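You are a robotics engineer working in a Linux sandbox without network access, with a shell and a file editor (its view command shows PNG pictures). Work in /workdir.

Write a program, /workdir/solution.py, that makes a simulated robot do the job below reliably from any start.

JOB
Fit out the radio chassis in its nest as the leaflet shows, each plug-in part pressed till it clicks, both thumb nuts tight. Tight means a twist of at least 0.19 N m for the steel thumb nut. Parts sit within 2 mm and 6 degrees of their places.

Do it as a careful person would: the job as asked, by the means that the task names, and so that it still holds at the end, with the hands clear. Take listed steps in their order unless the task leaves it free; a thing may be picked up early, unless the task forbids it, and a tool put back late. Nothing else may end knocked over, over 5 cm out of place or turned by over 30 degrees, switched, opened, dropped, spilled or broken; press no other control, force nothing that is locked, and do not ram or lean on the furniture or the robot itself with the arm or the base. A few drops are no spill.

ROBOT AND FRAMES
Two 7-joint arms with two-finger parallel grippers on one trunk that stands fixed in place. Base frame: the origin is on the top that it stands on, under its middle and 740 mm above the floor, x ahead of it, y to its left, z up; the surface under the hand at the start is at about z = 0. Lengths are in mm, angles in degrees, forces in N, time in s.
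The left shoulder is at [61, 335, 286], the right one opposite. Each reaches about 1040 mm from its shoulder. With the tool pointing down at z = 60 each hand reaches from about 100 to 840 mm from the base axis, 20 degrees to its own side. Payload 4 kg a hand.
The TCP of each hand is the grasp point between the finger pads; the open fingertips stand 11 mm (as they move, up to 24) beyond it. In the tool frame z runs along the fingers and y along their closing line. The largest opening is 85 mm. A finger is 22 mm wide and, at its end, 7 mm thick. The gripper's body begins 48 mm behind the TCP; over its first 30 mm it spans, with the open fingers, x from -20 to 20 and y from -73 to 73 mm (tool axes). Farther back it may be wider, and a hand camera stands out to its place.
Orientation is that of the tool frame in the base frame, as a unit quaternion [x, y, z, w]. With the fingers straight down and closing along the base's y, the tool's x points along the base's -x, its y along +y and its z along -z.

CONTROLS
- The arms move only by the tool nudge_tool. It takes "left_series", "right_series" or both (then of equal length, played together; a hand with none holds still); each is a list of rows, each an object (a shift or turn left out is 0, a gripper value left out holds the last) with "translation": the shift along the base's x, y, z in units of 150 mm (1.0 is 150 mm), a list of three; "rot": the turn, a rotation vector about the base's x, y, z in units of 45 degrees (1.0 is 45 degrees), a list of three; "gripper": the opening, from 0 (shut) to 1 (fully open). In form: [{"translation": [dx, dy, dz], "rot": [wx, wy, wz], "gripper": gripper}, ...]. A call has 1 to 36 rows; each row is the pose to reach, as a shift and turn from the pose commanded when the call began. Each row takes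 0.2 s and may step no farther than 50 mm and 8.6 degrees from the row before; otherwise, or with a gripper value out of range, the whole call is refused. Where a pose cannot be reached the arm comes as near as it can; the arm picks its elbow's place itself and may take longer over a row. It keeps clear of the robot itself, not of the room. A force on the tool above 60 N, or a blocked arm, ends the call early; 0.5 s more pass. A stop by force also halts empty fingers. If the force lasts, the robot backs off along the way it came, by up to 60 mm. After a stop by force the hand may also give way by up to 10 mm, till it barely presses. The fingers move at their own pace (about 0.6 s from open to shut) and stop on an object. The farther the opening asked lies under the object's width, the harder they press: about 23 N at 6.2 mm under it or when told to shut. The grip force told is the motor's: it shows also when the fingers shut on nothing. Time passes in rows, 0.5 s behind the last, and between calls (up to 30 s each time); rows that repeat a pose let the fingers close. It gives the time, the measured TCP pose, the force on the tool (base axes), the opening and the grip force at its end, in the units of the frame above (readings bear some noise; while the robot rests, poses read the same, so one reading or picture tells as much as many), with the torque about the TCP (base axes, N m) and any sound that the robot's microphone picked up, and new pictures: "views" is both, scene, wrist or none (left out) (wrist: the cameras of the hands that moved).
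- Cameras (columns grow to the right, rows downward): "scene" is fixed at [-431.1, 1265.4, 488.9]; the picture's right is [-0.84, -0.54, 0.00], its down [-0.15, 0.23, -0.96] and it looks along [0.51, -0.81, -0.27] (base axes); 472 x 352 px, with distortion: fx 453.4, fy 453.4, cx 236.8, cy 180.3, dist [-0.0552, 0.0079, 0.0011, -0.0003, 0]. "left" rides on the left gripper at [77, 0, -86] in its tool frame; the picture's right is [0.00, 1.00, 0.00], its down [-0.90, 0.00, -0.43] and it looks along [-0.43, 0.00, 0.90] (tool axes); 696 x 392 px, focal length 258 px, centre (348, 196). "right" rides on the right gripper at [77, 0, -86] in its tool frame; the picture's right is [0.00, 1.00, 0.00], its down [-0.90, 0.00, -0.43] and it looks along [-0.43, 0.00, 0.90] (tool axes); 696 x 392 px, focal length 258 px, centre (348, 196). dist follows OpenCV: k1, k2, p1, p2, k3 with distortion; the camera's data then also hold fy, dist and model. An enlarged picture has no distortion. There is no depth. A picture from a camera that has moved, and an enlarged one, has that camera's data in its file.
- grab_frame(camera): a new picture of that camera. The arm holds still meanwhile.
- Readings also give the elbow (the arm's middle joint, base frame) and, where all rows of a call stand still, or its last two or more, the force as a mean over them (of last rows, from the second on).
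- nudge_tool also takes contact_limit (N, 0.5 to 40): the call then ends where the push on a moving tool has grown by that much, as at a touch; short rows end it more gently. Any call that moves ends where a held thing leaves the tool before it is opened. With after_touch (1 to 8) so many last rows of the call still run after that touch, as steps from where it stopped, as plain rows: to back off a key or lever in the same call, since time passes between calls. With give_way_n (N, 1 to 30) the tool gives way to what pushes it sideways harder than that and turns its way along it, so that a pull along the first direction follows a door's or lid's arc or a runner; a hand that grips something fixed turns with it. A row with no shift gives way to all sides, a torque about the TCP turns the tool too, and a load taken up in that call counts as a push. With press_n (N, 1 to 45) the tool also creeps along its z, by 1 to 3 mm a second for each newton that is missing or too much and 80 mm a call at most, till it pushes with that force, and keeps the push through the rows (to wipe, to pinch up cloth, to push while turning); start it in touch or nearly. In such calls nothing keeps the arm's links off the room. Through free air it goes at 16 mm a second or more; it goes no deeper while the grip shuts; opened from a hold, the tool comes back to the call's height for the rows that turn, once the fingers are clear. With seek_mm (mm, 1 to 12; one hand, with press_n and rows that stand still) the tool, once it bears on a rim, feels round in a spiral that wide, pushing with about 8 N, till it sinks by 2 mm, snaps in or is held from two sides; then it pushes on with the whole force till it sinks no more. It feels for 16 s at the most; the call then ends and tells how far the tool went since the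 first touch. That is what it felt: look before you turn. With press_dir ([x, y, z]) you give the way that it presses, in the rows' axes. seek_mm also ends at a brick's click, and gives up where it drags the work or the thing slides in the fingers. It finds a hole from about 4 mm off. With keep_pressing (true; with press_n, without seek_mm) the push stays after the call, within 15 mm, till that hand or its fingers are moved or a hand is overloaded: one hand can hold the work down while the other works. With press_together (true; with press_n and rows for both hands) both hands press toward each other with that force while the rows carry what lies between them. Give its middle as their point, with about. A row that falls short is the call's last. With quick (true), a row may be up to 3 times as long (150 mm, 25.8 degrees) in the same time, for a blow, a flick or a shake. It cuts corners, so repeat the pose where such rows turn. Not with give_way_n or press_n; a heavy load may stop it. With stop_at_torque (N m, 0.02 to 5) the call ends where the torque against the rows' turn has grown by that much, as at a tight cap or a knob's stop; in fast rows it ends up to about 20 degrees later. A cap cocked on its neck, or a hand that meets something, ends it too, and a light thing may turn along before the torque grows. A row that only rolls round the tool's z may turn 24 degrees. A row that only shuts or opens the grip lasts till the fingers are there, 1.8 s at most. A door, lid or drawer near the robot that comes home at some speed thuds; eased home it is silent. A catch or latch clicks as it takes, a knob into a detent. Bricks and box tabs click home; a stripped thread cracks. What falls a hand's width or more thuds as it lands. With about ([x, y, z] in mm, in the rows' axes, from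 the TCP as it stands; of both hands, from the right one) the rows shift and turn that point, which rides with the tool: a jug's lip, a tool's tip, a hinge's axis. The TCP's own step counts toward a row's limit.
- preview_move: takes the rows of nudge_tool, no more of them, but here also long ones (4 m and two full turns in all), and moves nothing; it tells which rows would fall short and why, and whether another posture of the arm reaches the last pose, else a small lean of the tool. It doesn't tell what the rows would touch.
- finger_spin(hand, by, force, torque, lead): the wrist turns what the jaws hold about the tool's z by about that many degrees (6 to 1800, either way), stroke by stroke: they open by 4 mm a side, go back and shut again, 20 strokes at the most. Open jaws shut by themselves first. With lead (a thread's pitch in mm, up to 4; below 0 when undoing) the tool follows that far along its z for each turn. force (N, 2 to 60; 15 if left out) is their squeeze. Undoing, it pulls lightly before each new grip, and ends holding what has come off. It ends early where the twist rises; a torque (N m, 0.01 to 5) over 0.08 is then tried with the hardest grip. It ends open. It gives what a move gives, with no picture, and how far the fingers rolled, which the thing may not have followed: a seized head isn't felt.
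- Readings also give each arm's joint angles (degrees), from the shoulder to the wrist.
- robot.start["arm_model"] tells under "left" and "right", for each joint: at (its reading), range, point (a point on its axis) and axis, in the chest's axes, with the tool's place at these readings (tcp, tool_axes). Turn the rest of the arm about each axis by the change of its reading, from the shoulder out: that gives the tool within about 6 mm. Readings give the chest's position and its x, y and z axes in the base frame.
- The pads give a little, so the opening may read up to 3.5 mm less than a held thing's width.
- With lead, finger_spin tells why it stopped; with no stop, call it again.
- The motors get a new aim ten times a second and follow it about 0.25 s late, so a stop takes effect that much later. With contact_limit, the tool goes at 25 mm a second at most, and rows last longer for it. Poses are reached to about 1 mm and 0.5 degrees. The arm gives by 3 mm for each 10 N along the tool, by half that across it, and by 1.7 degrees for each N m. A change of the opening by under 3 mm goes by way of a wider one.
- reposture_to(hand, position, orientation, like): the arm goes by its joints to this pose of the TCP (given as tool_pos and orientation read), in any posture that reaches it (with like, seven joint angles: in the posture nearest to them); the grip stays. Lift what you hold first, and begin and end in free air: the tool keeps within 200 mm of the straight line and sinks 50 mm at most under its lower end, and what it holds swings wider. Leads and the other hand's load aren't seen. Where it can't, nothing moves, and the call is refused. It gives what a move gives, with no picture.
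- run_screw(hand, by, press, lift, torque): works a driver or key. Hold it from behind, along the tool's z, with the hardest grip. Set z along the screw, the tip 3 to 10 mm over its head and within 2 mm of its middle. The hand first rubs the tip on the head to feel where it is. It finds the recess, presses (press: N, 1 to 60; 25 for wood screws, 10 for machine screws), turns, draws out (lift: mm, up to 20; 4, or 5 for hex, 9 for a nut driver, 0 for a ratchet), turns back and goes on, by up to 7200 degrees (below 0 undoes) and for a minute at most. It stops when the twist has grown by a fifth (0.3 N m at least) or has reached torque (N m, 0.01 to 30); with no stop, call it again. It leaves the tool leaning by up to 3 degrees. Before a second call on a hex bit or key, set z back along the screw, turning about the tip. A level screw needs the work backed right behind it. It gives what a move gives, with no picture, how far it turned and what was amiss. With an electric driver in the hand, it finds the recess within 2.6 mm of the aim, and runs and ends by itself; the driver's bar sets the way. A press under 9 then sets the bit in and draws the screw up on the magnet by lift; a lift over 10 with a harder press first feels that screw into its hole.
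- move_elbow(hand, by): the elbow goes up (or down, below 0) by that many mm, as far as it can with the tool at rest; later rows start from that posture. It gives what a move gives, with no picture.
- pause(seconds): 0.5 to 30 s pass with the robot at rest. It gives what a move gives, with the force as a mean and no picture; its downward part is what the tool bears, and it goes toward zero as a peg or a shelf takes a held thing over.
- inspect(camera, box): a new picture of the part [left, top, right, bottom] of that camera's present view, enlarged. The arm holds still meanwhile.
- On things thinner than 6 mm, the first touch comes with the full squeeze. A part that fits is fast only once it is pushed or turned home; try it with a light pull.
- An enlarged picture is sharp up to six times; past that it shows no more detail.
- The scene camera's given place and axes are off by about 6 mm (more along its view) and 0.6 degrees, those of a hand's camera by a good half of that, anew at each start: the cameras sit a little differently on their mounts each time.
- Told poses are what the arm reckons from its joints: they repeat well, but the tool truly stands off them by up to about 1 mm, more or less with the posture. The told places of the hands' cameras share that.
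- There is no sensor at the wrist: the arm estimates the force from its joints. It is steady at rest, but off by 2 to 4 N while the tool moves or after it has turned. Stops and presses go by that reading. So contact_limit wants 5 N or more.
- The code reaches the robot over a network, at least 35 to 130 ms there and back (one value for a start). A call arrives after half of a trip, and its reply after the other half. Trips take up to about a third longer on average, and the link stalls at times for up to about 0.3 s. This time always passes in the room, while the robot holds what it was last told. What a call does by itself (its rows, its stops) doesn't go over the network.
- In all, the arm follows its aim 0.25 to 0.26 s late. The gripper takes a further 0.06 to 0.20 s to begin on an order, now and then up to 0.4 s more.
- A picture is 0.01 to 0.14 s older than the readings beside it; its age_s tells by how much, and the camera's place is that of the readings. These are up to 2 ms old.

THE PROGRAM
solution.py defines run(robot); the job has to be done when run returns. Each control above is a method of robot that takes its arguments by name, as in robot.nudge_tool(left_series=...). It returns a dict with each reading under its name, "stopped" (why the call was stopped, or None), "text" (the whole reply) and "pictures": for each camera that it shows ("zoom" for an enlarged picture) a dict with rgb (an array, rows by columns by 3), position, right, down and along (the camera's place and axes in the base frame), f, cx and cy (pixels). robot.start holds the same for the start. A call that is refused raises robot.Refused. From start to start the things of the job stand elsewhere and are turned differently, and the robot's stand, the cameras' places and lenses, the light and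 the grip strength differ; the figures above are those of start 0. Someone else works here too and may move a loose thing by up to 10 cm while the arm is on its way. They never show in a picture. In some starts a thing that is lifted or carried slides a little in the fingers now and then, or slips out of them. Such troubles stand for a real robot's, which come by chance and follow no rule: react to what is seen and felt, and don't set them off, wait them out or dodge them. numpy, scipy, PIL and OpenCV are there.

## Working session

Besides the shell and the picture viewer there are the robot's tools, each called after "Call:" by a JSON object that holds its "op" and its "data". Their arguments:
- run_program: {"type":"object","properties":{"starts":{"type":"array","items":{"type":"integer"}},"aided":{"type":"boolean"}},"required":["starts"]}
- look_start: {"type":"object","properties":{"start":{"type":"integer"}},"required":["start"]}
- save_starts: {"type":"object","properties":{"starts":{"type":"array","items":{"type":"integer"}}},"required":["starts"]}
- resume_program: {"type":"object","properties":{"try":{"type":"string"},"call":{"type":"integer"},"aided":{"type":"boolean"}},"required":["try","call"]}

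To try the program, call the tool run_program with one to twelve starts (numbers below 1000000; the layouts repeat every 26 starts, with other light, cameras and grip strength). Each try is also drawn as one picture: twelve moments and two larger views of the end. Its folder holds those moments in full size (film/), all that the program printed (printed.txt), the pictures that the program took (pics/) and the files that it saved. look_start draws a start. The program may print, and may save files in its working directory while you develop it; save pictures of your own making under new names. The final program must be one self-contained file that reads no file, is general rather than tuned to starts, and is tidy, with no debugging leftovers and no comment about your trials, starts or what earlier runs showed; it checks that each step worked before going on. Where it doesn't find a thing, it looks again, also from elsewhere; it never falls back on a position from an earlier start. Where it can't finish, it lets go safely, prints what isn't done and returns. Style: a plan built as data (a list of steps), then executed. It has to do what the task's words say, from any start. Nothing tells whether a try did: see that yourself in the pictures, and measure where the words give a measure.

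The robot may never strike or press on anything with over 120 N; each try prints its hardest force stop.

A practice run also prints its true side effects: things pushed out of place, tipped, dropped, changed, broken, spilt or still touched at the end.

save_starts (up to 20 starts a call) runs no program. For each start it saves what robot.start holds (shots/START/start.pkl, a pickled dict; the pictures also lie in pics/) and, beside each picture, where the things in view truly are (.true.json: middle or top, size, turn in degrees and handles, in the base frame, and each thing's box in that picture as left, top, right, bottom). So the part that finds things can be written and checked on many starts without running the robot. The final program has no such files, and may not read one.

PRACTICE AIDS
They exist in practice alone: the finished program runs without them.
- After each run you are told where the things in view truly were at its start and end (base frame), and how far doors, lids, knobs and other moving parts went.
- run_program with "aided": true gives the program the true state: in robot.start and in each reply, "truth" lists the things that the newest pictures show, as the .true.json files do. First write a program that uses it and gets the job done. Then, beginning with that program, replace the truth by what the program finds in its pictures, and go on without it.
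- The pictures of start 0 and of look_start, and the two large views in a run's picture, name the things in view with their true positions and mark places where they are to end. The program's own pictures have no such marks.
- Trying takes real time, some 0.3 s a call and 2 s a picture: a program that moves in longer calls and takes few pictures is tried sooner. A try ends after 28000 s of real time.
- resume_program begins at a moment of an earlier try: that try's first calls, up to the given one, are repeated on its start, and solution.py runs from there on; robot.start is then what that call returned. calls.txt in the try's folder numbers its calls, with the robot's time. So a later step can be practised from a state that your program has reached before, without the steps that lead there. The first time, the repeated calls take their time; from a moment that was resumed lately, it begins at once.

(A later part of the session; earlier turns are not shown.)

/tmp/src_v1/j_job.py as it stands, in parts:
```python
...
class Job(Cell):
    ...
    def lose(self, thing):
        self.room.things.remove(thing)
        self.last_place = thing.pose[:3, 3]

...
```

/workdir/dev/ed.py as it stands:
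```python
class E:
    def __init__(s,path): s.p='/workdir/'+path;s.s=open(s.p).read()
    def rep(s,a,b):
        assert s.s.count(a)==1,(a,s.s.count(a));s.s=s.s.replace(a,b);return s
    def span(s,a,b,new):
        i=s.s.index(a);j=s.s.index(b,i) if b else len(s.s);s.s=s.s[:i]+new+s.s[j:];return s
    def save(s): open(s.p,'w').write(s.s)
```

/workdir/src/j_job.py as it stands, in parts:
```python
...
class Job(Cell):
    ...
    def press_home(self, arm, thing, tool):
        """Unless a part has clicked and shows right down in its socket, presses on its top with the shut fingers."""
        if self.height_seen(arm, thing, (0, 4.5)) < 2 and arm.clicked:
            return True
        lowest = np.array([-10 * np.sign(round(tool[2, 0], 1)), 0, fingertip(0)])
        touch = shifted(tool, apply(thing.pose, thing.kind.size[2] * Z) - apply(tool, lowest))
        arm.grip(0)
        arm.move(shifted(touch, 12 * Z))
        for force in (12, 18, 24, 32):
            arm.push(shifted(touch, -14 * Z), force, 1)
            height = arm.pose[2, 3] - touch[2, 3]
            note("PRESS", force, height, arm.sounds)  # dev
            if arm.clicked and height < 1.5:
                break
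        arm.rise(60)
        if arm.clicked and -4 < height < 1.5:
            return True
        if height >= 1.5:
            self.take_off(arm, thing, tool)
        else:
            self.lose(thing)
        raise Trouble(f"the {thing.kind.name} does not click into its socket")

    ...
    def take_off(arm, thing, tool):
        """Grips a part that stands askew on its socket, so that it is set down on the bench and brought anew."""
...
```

Call:
{"op": "run_program", "data": {"starts": [245,247,250,241,249,251], "aided": true}}

```text
start 245: the program ran to its end; ended at 340 s after 172 calls; force stops 0; side effects: none; picture: runs/049_start245/film.png
truly, at the start (base frame, mm): green main board middle [162.0, 530.0, 12.0], turned -177.0 degrees; white spacer middle [524.0, 359.0, 16.0], turned 18.0 degrees; white spacer middle [357.0, 626.0, 16.0], turned -7.0 degrees; hold-down bridge middle [385.0, -37.0, 8.0], turned 17.0 degrees; brown power connector middle [539.0, 520.0, 12.0], turned -118.0 degrees; grey speaker connector middle [502.0, 400.0, 12.0], turned -49.0 degrees; yellow phone connector middle [295.0, 546.0, 12.0], turned -15.0 degrees; silver tuner middle [445.0, -99.0, 15.0], turned 3.0 degrees; blue wireless module middle [369.0, -152.0, 15.0], turned 171.0 degrees; black heat sink middle [556.0, -185.0, 13.0], turned -5.0 degrees; gold shield can middle [245.0, -143.0, 8.0], turned -58.0 degrees; orange relay middle [473.0, -212.0, 11.0], turned -154.0 degrees; red blade fuse middle [401.0, -266.0, 10.0], turned -8.0 degrees; green blade fuse middle [271.0, 9.0, 10.0], turned 58.0 degrees; steel thumb nut middle [310.0, -182.0, 9.0], turned -106.0 degrees; leaflet middle [622.0, 78.0, 133.0], turned -88.0 degrees
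truly, at the end (base frame, mm): green main board middle [293.0, 159.0, 32.0], turned -90.0 degrees; white spacer middle [524.0, 359.0, 16.0], turned 18.0 degrees; white spacer middle [357.0, 626.0, 16.0], turned -7.0 degrees; hold-down bridge middle [385.0, -37.0, 8.0], turned 17.0 degrees; brown power connector middle [343.0, 205.0, 34.0], turned -90.0 degrees; grey speaker connector middle [343.0, 157.0, 34.0], turned -90.0 degrees; yellow phone connector middle [343.0, 113.0, 34.0], turned -90.0 degrees; silver tuner middle [293.0, 193.0, 37.0], turned 89.0 degrees; blue wireless module middle [369.0, -152.0, 15.0], turned 171.0 degrees; black heat sink middle [556.0, -185.0, 13.0], turned -5.0 degrees; red blade fuse middle [401.0, -266.0, 10.0], turned -8.0 degrees; green blade fuse middle [271.0, 9.0, 10.0], turned 58.0 degrees; steel thumb nut middle [310.0, -182.0, 9.0], turned -106.0 degrees; leaflet middle [622.0, 78.0, 133.0], turned -88.0 degrees
done
robot time 339.7 real 540 cpu 52 MB 187

start 247: the program ran to its end; ended at 1135 s after 512 calls; force stops 0; side effects: none; picture: runs/049_start247/film.png
truly, at the start (base frame, mm): green main board middle [358.0, 405.0, 23.0], turned -168.0 degrees; white spacer middle [435.0, 232.0, 16.0], turned 149.0 degrees; white spacer middle [177.0, 465.0, 16.0], turned 148.0 degrees; hold-down bridge middle [413.0, -105.0, 8.0], turned -77.0 degrees; brown power connector middle [198.0, 551.0, 12.0], turned -136.0 degrees; grey speaker connector middle [506.0, 494.0, 12.0], turned 160.0 degrees; yellow phone connector middle [247.0, 536.0, 12.0], turned 103.0 degrees; silver tuner middle [448.0, -305.0, 15.0], turned 59.0 degrees; blue wireless module middle [425.0, 44.0, 15.0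], turned -139.0 degrees; black heat sink middle [331.0, -380.0, 13.0], turned 144.0 degrees; gold shield can middle [456.0, 173.0, 8.0], turned 95.0 degrees; orange relay middle [342.0, -146.0, 11.0], turned 131.0 degrees; orange relay middle [293.0, -131.0, 11.0], turned 121.0 degrees; green blade fuse middle [462.0, -12.0, 10.0], turned 89.0 degrees; steel thumb nut middle [205.0, -131.0, 9.0], turned 28.0 degrees; steel thumb nut middle [314.0, 10.0, 9.0], turned -43.0 degrees
truly, at the end (base frame, mm): green main board middle [292.0, 159.0, 32.0], turned -90.0 degrees; white spacer middle [435.0, 232.0, 16.0], turned 149.0 degrees; white spacer middle [177.0, 465.0, 16.0], turned 148.0 degrees; hold-down bridge middle [413.0, -105.0, 8.0], turned -77.0 degrees; brown power connector middle [342.0, 205.0, 34.0], turned 90.0 degrees; grey speaker connector middle [342.0, 157.0, 34.0], turned -90.0 degrees; yellow phone connector middle [342.0, 113.0, 34.0], turned 90.0 degrees; silver tuner middle [292.0, 193.0, 37.0], turned 90.0 degrees; blue wireless module middle [425.0, 44.0, 15.0], turned -139.0 degrees; black heat sink middle [331.0, -380.0, 13.0], turned 144.0 degrees; gold shield can middle [456.0, 173.0, 8.0], turned 95.0 degrees; orange relay middle [342.0, -146.0, 11.0], turned 131.0 degrees; orange relay middle [293.0, -131.0, 11.0], turned 121.0 degrees; steel thumb nut middle [205.0, -131.0, 9.0], turned 28.0 degrees; steel thumb nut middle [314.0, 10.0, 9.0], turned -43.0 degrees; leaflet middle [601.0, 121.0, 133.0], turned -89.0 degrees
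Trouble: the grey speaker connector does not click into its socket.
done
robot time 1134.8 real 1415 cpu 310 MB 548

start 250: the program ran to its end; ended at 446 s after 228 calls; force stops 0; side effects: none; picture: runs/049_start250/film.png
truly, at the start (base frame, mm): green main board middle [197.0, -16.0, 23.0], turned -115.0 degrees; white spacer middle [-2.0, -143.0, 16.0], turned 71.0 degrees; white spacer middle [-47.0, -135.0, 16.0], turned 4.0 degrees; hold-down bridge middle [350.0, -530.0, 8.0], turned -76.0 degrees; brown power connector middle [436.0, -72.0, 12.0], turned -34.0 degrees; grey speaker connector middle [54.0, 138.0, 12.0], turned -27.0 degrees; yellow phone connector middle [194.0, 162.0, 12.0], turned -176.0 degrees; silver tuner middle [591.0, -297.0, 15.0], turned 77.0 degrees; blue wireless module middle [630.0, -412.0, 15.0], turned -42.0 degrees; black heat sink middle [449.0, -346.0, 13.0], turned 169.0 degrees; gold shield can middle [276.0, -358.0, 8.0], turned -40.0 degrees; orange relay middle [380.0, -66.0, 11.0], turned 127.0 degrees; orange relay middle [715.0, -417.0, 11.0], turned -95.0 degrees; red blade fuse middle [223.0, -297.0, 10.0], turned -110.0 degrees; green blade fuse middle [537.0, -314.0, 10.0], turned 31.0 degrees; steel thumb nut middle [397.0, -425.0, 9.0], turned 100.0 degrees
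truly, at the end (base frame, mm): green main board middle [305.0, -175.0, 32.0], turned -45.0 degrees; white spacer middle [-2.0, -143.0, 16.0], turned 71.0 degrees; white spacer middle [-47.0, -135.0, 16.0], turned 4.0 degrees; hold-down bridge middle [350.0, -530.0, 8.0], turned -76.0 degrees; brown power connector middle [308.0, -108.0, 34.0], turned -45.0 degrees; grey speaker connector middle [342.0, -141.0, 34.0], turned -45.0 degrees; yellow phone connector middle [373.0, -173.0, 34.0], turned 135.0 degrees; silver tuner middle [281.0, -151.0, 37.0], turned 135.0 degrees; blue wireless module middle [630.0, -412.0, 15.0], turned -42.0 degrees; black heat sink middle [449.0, -346.0, 13.0], turned 169.0 degrees; gold shield can middle [276.0, -358.0, 8.0], turned -40.0 degrees; orange relay middle [380.0, -66.0, 11.0], turned 127.0 degrees; orange relay middle [715.0, -417.0, 11.0], turned -95.0 degrees; red blade fuse middle [223.0, -297.0, 10.0], turned -110.0 degrees; green blade fuse middle [537.0, -314.0, 10.0], turned 31.0 degrees; steel thumb nut middle [397.0, -425.0, 9.0], turned 100.0 degrees
Trouble: the silver tuner does not click into its socket.
done
robot time 446.1 real 663 cpu 71 MB 213

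start 241: the program ran to its end; ended at 567 s after 272 calls; force stops 0; side effects: none; picture: runs/049_start241/film.png
truly, at the start (base frame, mm): green main board middle [364.0, 358.0, 22.0], turned -7.0 degrees; white spacer middle [445.0, 462.0, 16.0], turned -33.0 degrees; white spacer middle [392.0, 643.0, 16.0], turned -116.0 degrees; hold-down bridge middle [358.0, 14.0, 8.0], turned 4.0 degrees; brown power connector middle [200.0, 554.0, 12.0], turned -69.0 degrees; grey speaker connector middle [132.0, 488.0, 12.0], turned 153.0 degrees; yellow phone connector middle [161.0, 345.0, 12.0], turned -160.0 degrees; silver tuner middle [451.0, -321.0, 15.0], turned -43.0 degrees; blue wireless module middle [328.0, -335.0, 15.0], turned 37.0 degrees; black heat sink middle [433.0, -128.0, 13.0], turned -78.0 degrees; gold shield can middle [342.0, -101.0, 8.0], turned -34.0 degrees; orange relay middle [462.0, -47.0, 11.0], turned 12.0 degrees; orange relay middle [383.0, -275.0, 11.0], turned 50.0 degrees; red blade fuse middle [121.0, -86.0, 10.0], turned 47.0 degrees; green blade fuse middle [288.0, -194.0, 10.0], turned 114.0 degrees; leaflet middle [616.0, 272.0, 133.0], turned -89.0 degrees
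truly, at the end (base frame, mm): green main board middle [292.0, 160.0, 32.0], turned -90.0 degrees; white spacer middle [445.0, 462.0, 16.0], turned -33.0 degrees; white spacer middle [392.0, 643.0, 16.0], turned -116.0 degrees; hold-down bridge middle [358.0, 14.0, 8.0], turned 4.0 degrees; brown power connector middle [343.0, 206.0, 34.0], turned -91.0 degrees; grey speaker connector middle [342.0, 158.0, 34.0], turned -91.0 degrees; yellow phone connector middle [342.0, 114.0, 34.0], turned 89.0 degrees; silver tuner middle [292.0, 194.0, 37.0], turned 90.0 degrees; black heat sink middle [433.0, -128.0, 13.0], turned -78.0 degrees; gold shield can middle [342.0, -101.0, 8.0], turned -34.0 degrees; orange relay middle [462.0, -47.0, 11.0], turned 12.0 degrees; orange relay middle [383.0, -275.0, 11.0], turned 50.0 degrees; red blade fuse middle [121.0, -86.0, 10.0], turned 47.0 degrees; green blade fuse middle [288.0, -194.0, 10.0], turned 114.0 degrees; steel thumb nut middle [191.0, -50.0, 9.0], turned 22.0 degrees; steel thumb nut middle [184.0, 5.0, 9.0], turned 150.0 degrees
Trouble: the green main board slipped out of the fingers.
Trouble: the silver tuner does not click into its socket.
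done
robot time 566.5 real 744 cpu 84 MB 216

start 249: the program ran to its end; ended at 928 s after 437 calls; force stops 0; side effects: none; picture: runs/049_start249/film.png
truly, at the start (base frame, mm): green main board middle [292.0, 382.0, 24.0], turned -90.0 degrees; white spacer middle [160.0, 509.0, 16.0], turned -170.0 degrees; white spacer middle [175.0, 442.0, 16.0], turned -51.0 degrees; hold-down bridge middle [382.0, 35.0, 8.0], turned 26.0 degrees; brown power connector middle [437.0, 191.0, 12.0], turned -79.0 degrees; grey speaker connector middle [432.0, 511.0, 12.0], turned -73.0 degrees; yellow phone connector middle [270.0, 565.0, 12.0], turned 84.0 degrees; silver tuner middle [458.0, -294.0, 15.0], turned 129.0 degrees; blue wireless module middle [359.0, -199.0, 15.0], turned 120.0 degrees; gold shield can middle [241.0, -196.0, 8.0], turned 176.0 degrees; orange relay middle [228.0, -3.0, 11.0], turned -51.0 degrees; red blade fuse middle [397.0, -294.0, 10.0], turned 31.0 degrees; green blade fuse middle [416.0, -99.0, 10.0], turned -65.0 degrees; steel thumb nut middle [361.0, -111.0, 9.0], turned 127.0 degrees; steel thumb nut middle [500.0, -152.0, 9.0], turned 133.0 degrees; leaflet middle [606.0, 129.0, 133.0], turned -97.0 degrees
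truly, at the end (base frame, mm): green main board middle [293.0, 159.0, 32.0], turned -90.0 degrees; white spacer middle [160.0, 509.0, 16.0], turned -170.0 degrees; white spacer middle [175.0, 442.0, 16.0], turned -51.0 degrees; hold-down bridge middle [382.0, 35.0, 8.0], turned 26.0 degrees; brown power connector middle [343.0, 205.0, 34.0], turned -91.0 degrees; grey speaker connector middle [343.0, 157.0, 34.0], turned -89.0 degrees; yellow phone connector middle [343.0, 113.0, 34.0], turned -90.0 degrees; silver tuner middle [293.0, 193.0, 37.0], turned -90.0 degrees; blue wireless module middle [359.0, -199.0, 15.0], turned 120.0 degrees; black heat sink middle [82.0, -84.0, 13.0], turned -4.0 degrees; gold shield can middle [241.0, -196.0, 8.0], turned 176.0 degrees; orange relay middle [120.0, 57.0, 11.0], turned 133.0 degrees; orange relay middle [228.0, -3.0, 11.0], turned -51.0 degrees; steel thumb nut middle [361.0, -111.0, 9.0], turned 127.0 degrees; steel thumb nut middle [500.0, -152.0, 9.0], turned 133.0 degrees; leaflet middle [606.0, 129.0, 133.0], turned -97.0 degrees
Trouble: the yellow phone connector does not click into its socket.
done
robot time 928.3 real 1081 cpu 196 MB 548

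start 251: the program ran to its end; ended at 1384 s after 622 calls; force stops 0; side effects: none; picture: runs/049_start251/film.png
truly, at the start (base frame, mm): green main board middle [320.0, 351.0, 23.0], turned 5.0 degrees; white spacer middle [141.0, 596.0, 16.0], turned 105.0 degrees; white spacer middle [247.0, 516.0, 16.0], turned 56.0 degrees; hold-down bridge middle [314.0, -102.0, 8.0], turned 106.0 degrees; brown power connector middle [328.0, 562.0, 12.0], turned -119.0 degrees; grey speaker connector middle [122.0, 487.0, 12.0], turned -8.0 degrees; yellow phone connector middle [307.0, 647.0, 12.0], turned -87.0 degrees; silver tuner middle [470.0, -216.0, 15.0], turned 152.0 degrees; blue wireless module middle [229.0, -315.0, 15.0], turned 127.0 degrees; gold shield can middle [149.0, 18.0, 8.0], turned 164.0 degrees; orange relay middle [431.0, 88.0, 11.0], turned -127.0 degrees; red blade fuse middle [247.0, -159.0, 10.0], turned -172.0 degrees; green blade fuse middle [381.0, -158.0, 10.0], turned 154.0 degrees; steel thumb nut middle [420.0, -90.0, 9.0], turned -140.0 degrees; leaflet middle [573.0, 160.0, 133.0], turned -90.0 degrees
truly, at the end (base frame, mm): green main board middle [224.0, 17.0, 31.0], turned 97.0 degrees; white spacer middle [141.0, 596.0, 16.0], turned 105.0 degrees; white spacer middle [247.0, 516.0, 16.0], turned 56.0 degrees; hold-down bridge middle [314.0, -102.0, 8.0], turned 106.0 degrees; brown power connector middle [180.0, -34.0, 20.0], turned -83.0 degrees; grey speaker connector middle [174.0, 14.0, 26.0], turned -83.0 degrees; yellow phone connector middle [169.0, 57.0, 32.0], turned 97.0 degrees; silver tuner middle [292.0, 195.0, 29.0], turned 90.0 degrees; blue wireless module middle [229.0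, -315.0, 15.0], turned 127.0 degrees; black heat sink middle [156.0, -204.0, 13.0], turned 114.0 degrees; gold shield can middle [134.0, 14.0, 8.0], turned -173.0 degrees; orange relay middle [431.0, 88.0, 11.0], turned -127.0 degrees; red blade fuse middle [247.0, -159.0, 10.0], turned -172.0 degrees; green blade fuse middle [381.0, -158.0, 10.0], turned 154.0 degrees; steel thumb nut middle [56.0, -65.0, 9.0], turned -88.0 degrees; steel thumb nut middle [421.0, -90.0, 9.0], turned -140.0 degrees
Trouble: the silver tuner does not click into its socket.
Trouble: the silver tuner does not click into its socket.
CRASH Failure('the silver tuner is nowhere to be seen')
robot time 1381.0 real 1640 cpu 328 MB 350
```

```bash
cd /workdir && cp /tmp/final_v4.py solution.py; for d in runs/049_*; do echo == $d; grep -E "FORCED|PRESS|TROUBLE|seated [a-z]|set down|ASTRAY|MA.E UP|plug" $d/log.txt | cut -c1-110 | tail -34; done
```

```text
== runs/049_start241
[141 #69] TROUBLE the green main board slipped out of the fingers 
[276 #136] plug (0, 0) 9 4.9 [0.3  0.06] []
[278 #137] plug (0, 0) 14 3.4 [0.3  0.26] []
[281 #138] plug (0, 0) 19 -0.2 [-0.15  0.  ] ['snap']
[284 #141] seated brown power connector -0.05924830423016658 0.9477969008577257 ['snap']
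[312 #154] set down 0.0994972144858508
[333 #164] FORCED grey speaker connector ((-3.3487350838019707), 0)
[348 #173] seated grey speaker connector 1.5145195878232123 0.698409252263591 []
[354 #176] PRESS 12 6.1624510398570465 []
[358 #177] PRESS 18 0.06245103985705214 ['snap']
[400 #194] plug (0, 0) 9 4.1 [0.27 0.08] []
[402 #195] plug (0, 0) 14 2.8 [-0.03  0.27] []
[407 #197] plug (0, 0) 19 -0.4 [-0.18  0.42] ['snap']
[409 #200] seated yellow phone connector -0.06812614346213763 0.988007476695577 ['snap']
[428 #208] FORCED silver tuner ((-2.854253390916332), 0)
[445 #217] seated silver tuner 5.843559966612304 0.520486173560611 []
[452 #220] PRESS 12 5.976355924778616 []
[455 #221] PRESS 18 5.876355924778608 []
[459 #222] PRESS 24 5.876355924778608 []
[464 #223] PRESS 32 5.976355924778616 []
[472 #228] TROUBLE the silver tuner does not click into its socket 
[487 #237] set down 3.305272514866296
[560 #265] plug (0, 0) 9 0.1 [-0.11 -0.15] ['snap']
[562 #268] seated silver tuner -0.4657732148655427 0.8910212403617156 ['snap']
== runs/049_start245
[228 #106] FORCED brown power connector ((-2.2914114870176), 0)
[240 #114] seated brown power connector 0.5361366996748593 0.9599205527777344 ['snap']
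[261 #127] plug (0, 0) 9 4.6 [ 0.04 -0.01] []
[263 #128] plug (0, 0) 14 3.4 [ 0.24 -0.01] []
[266 #129] plug (0, 0) 19 -0.1 [0.44 0.09] ['snap']
[269 #132] seated grey speaker connector -0.18766650542727348 0.8686740181583648 ['snap']
[293 #145] plug (0, 0) 9 4.7 [0.32 0.03] []
[295 #146] plug (0, 0) 14 2.5 [0.12 0.22] []
[298 #147] plug (0, 0) 19 -0.2 [0.22 0.12] ['snap']
[301 #150] seated yellow phone connector -0.5711564596027898 0.9744065633660849 ['snap']
[325 #159] FORCED silver tuner ((-2.5878757431191244), 0)
[336 #166] seated silver tuner 0.9045681752624972 0.8101980260003889 ['snap']
== runs/049_start247
[248 #117] plug (0, 0) 9 4.6 [ 0.29 -0.15] []
[250 #118] plug (0, 0) 14 3.3 [-0.01 -0.15] []
[253 #119] plug (0, 0) 19 -0.3 [ 0.39 -0.15] ['snap']
[255 #122] seated brown power connector -0.18485807819377698 0.9911120760414802 ['snap']
[270 #130] FORCED grey speaker connector (0, (-2.359482220576952))
[284 #139] seated grey speaker connector 4.818722333591847 0.416762397566265 []
[293 #142] PRESS 12 -7.459199919926995 []
[296 #144] PRESS 18 -9.059199919926996 []
[298 #146] PRESS 24 -13.859199919926994 []
[299 #147] PRESS 32 -13.859199919926994 []
[301 #148] TROUBLE the grey speaker connector does not click into its socket 
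[798 #380] ASTRAY grey speaker connector [316.95 154.69  37.5 ] 0.7461387569980834 (([318.3 , 154.17,  28.98])
[843 #394] set down 0.49900216377501394
[951 #428] set down 5.026998102377281
[1049 #460] plug (0, 0) 9 5.6 [0.5  0.13] []
[1052 #461] plug (0, 0) 14 4.0 [0.6  0.03] []
[1056 #463] plug (0, 0) 19 0.1 [ 0.8  -0.07] ['snap']
[1059 #466] seated grey speaker connector -0.012551188747750075 0.9336708056327497 ['snap']
[1088 #480] plug (0, 0) 9 4.8 [ 0.45 -0.15] []
[1090 #481] plug (0, 0) 14 2.8 [0.29 0.3 ] []
[1093 #482] plug (0, 0) 19 0.0 [0.44 0.05] ['snap']
[1096 #485] seated yellow phone connector -0.4845986437308163 0.9702256959634825 ['snap']
[1124 #499] plug (0, 0) 9 4.4 [-0.14 -0.12] ['snap']
[1131 #504] seated silver tuner -0.918744010098731 0.9091432173391488 ['snap']
== runs/049_start249
[230 #115] plug (0, 0) 9 5.3 [-0.2   0.11] []
[233 #116] plug (0, 0) 14 3.5 [0.   0.11] []
[238 #118] plug (0, 0) 19 -0.3 [0.1  0.01] ['snap']
[242 #121] seated brown power connector -0.27499166674741815 0.9910964519796084 ['snap']
[303 #147] plug (0, 0) 9 4.8 [-0.16 -0.1 ] []
[305 #148] plug (0, 0) 14 3.8 [0.04 0.1 ] []
[308 #149] plug (0, 0) 19 0.1 [-0.06  0.2 ] ['snap']
[311 #152] seated grey speaker connector 0.16356126348585676 0.8608639833141595 ['snap']
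[330 #160] FORCED yellow phone connector (0, (2.5619054802665278))
[345 #169] seated yellow phone connector 4.945838995938825 0.4060402716462388 []
[354 #172] PRESS 12 -14.679909329459385 []
[355 #173] PRESS 18 -14.679909329459385 []
[356 #174] PRESS 24 -14.679909329459385 []
[357 #175] PRESS 32 -14.679909329459385 []
[358 #176] TROUBLE the yellow phone connector does not click into its socket 
[528 #279] ASTRAY yellow phone connector [319.3  112.41  37.5 ] 0.7731505653374132 (([318.38, 113.59,  33.49])
[570 #292] set down 0.38547453875019855
[651 #322] set down 0.32489428404153387
[736 #351] set down 0.6147473341336536
[857 #399] plug (0, 0) 9 4.4 [-0.4   0.46] []
[860 #400] plug (0, 0) 14 2.4 [-0.75  0.6 ] ['snap']
[867 #405] seated yellow phone connector 0.0690837399436326 0.9704223170967811 ['snap']
[916 #425] FORCED silver tuner ((3.468846866451378), 0)
[924 #431] seated silver tuner 0.23139770080392097 0.9108765280432634 ['snap']
== runs/049_start250
[216 #109] plug (0, 0) 9 5.6 [-0.07 -0.09] []
[218 #110] plug (0, 0) 14 3.7 [-0.07 -0.24] []
[222 #111] plug (0, 0) 19 0.2 [-0.14 -0.17] ['snap']
[224 #114] seated brown power connector -0.05757795731729942 0.9717308308685715 ['snap']
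[249 #124] FORCED grey speaker connector ((2.712825666398391), 0)
[265 #134] seated grey speaker connector 3.5010012832962616 0.6804187614367725 []
[271 #137] PRESS 12 6.805949941872612 []
[275 #138] PRESS 18 0.30594994187261193 ['snap']
[298 #152] plug (0, 0) 9 4.2 [0.02 0.08] []
[301 #153] plug (0, 0) 14 -0.1 [0.34 0.45] ['snap']
[303 #156] seated yellow phone connector 0.06015134521132026 0.9338119089016635 ['snap']
[318 #164] FORCED silver tuner ((2.6622247508624226), 0)
[334 #174] seated silver tuner 4.069894861573804 0.7398915231806482 []
[339 #177] PRESS 12 6.004854966539696 []
[342 #178] PRESS 18 6.004854966539696 []
[344 #179] PRESS 24 5.804854966539693 []
[348 #180] PRESS 32 5.704854966539699 []
[356 #185] TROUBLE the silver tuner does not click into its socket 
[370 #194] set down 1.8259587073832009
[440 #221] plug (0, 0) 9 0.4 [ 0.19 -0.32] ['snap']
[442 #224] seated silver tuner -0.4179253581657001 0.891968375590623 ['snap']
== runs/049_start251
[383 #183] plug (0, 0) 9 3.8 [0.18 0.22] []
[385 #184] plug (0, 0) 14 2.8 [0.53 0.37] []
[388 #185] plug (0, 0) 19 -0.3 [0.38 0.22] ['snap']
[390 #188] seated yellow phone connector 0.0779523108559701 0.976154821318649 ['snap']
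[444 #209] FORCED silver tuner ((3.2195436398717088), 0)
[463 #219] seated silver tuner 2.7689975388483212 0.5926342604098447 []
[469 #222] PRESS 12 7.061580289754119 []
[473 #223] PRESS 18 7.161580289754127 []
[477 #224] PRESS 24 1.7615802897541215 ['snap']
[482 #226] PRESS 32 1.7615802897541215 ['snap']
[490 #231] TROUBLE the silver tuner does not click into its socket 
[501 #239] set down 19.556399807581002
[518 #247] set down 12.563308458741368
[546 #258] set down 27.05209537442198
[559 #265] set down 6.451579537254808
[642 #293] plug (0, 0) 9 -7.6 [-0.15  0.26] []
[643 #294] plug (0, 0) 14 -7.6 [-0.15  0.26] []
[644 #295] plug (0, 0) 19 -7.6 [-0.25  0.27] []
[645 #296] plug (0, 0) 23 -7.6 [-0.25  0.27] []
[648 #299] seated silver tuner -4.976712598767616 0.6790276660928891 []
[656 #302] PRESS 12 -6.449638463223337 []
[660 #304] PRESS 18 -6.549638463223346 []
[662 #306] PRESS 24 -6.549638463223346 []
[664 #308] PRESS 32 -6.549638463223346 []
[665 #309] TROUBLE the silver tuner does not click into its socket 
[877 #429] ASTRAY silver tuner [315.95 148.64  58.5 ] 0.13464068206799976 (([324.23, 151.12,  65.38]), ([0., 1
[911 #441] ASTRAY silver tuner [279.95 160.64  61.5 ] 0.13520196486342376 (([284.33, 170.17,  73.34]), ([0., 1
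[946 #453] ASTRAY silver tuner [267.95  43.64  34.5 ] 0.3338858136312082 (([273.43,  50.9 ,  33.21]), ([0., 1.
[977 #465] ASTRAY silver tuner [174.95  19.64  37.5 ] 0.25145641895785786 (([174.09,  12.24,  21.37]), ([1., 0
[1011 #477] ASTRAY silver tuner [219.95  43.64  28.5 ] 0.11207494169704979 (([224.72,  44.56,  21.89]), ([0., 
[1055 #489] ASTRAY silver tuner [291.68 373.33  19.  ] 0.17508529810515305 (([290.56, 365.15,  11.62]), ([0., 
[1091 #501] ASTRAY silver tuner [ 306.53 -252.61   10.5 ] 0.22788908634462032 (([ 303.57, -257.5 ,    2.88]), 
[1137 #513] ASTRAY silver tuner [296.76 406.63  19.  ] 0.2267673903695985 (([295.29, 402.64,  12.84]), ([0., 0
[1185 #525] ASTRAY silver tuner [299.47 347.6   25.  ] 0.2797294247740996 (([293.2 , 339.86,  26.17]), ([1., 0
```

```bash
cd /workdir && python3 - <<'E'
import sys; sys.path.insert(0,'dev')
from ed import E
E('src/j_job.py').rep("""        if height >= 1.5:
            self.take_off(arm, thing, tool)
        else:
            self.lose(thing)
""","""        if height <= -4:
            self.lose(thing)
        elif height > 2.5 and not arm.clicked:      # a latched part would lift the board with it
            self.take_off(arm, thing, tool)
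""").save()
E
./build.sh final && awk 'length>120' solution.py | wc -l && python3 -c "import solution; print('ok')" && cp solution.py /tmp/final_v5.py && diff /tmp/final_v3.py solution.py; grep -c "MAKE UP" runs/049_*/log.txt
```

```text
0
ok
1507,1508c1507,1513
<     def move(self, pose, step=25.0):
<         if not self.shift(pose, step) and (self.stopped or not self.shift(pose, step)):
---
>     def move(self, pose, step=25.0, slack=2.5):
>         """Goes to a pose through free air, and makes up for it if the tool then stands off by more than the slack."""
>         there = self.shift(pose, step) or not self.stopped and self.shift(pose, step)
>         if not self.stopped and gap(self.pose, pose)[0] > slack:
>             self.aim = self.reading
>             there = self.shift(pose, step, contact_limit=15)
>         if not there:
1748a1754
>         thing.fitted = False
2016,2017c2022,2023
<             self.persist(lambda: thing not in self.room.things or secure(arm, thing, tool), 6)
<             if thing in self.room.things:
---
>             self.persist(lambda: not thing.fitted or secure(arm, thing, tool), 6)
>             if thing.fitted:
2168c2174
<             arm.move(shifted(tool, (kind.rim + 2.5) * Z), 12)
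---
>             arm.move(shifted(tool, (kind.rim + 2.5) * Z), 12, slack=1)
2211,2213c2217,2233
<         if not arm.clicked or height > 1.5:
<             raise Trouble(f"the {thing.kind.name} does not click into its socket")
<         return True
---
>         if arm.clicked and -4 < height < 1.5:
>             return True
>         if height <= -4:
>             self.lose(thing)
>         elif height > 2.5 and not arm.clicked:      # a latched part would lift the board with it
>             self.take_off(arm, thing, tool)
>         raise Trouble(f"the {thing.kind.name} does not click into its socket")
> 
>     @staticmethod
>     def take_off(arm, thing, tool):
>         """Grips a part that stands askew on its socket, so that it is set down on the bench and brought anew."""
>         thing.pose, thing.fitted, thing.astray = shifted(thing.pose, 3 * Z), False, True
>         arm.grip(np.ptp(apply(arm.held, thing.kind.hull)[:, 1]) + 8)
>         arm.move(shifted(tool, 30 * Z))
>         if not arm.feel(shifted(tool, 3 * Z), 7, 3):
>             arm.grip(0)
>             arm.load = thing
runs/049_start241/log.txt:0
runs/049_start245/log.txt:0
runs/049_start247/log.txt:0
runs/049_start249/log.txt:0
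runs/049_start250/log.txt:0
runs/049_start251/log.txt:0
```

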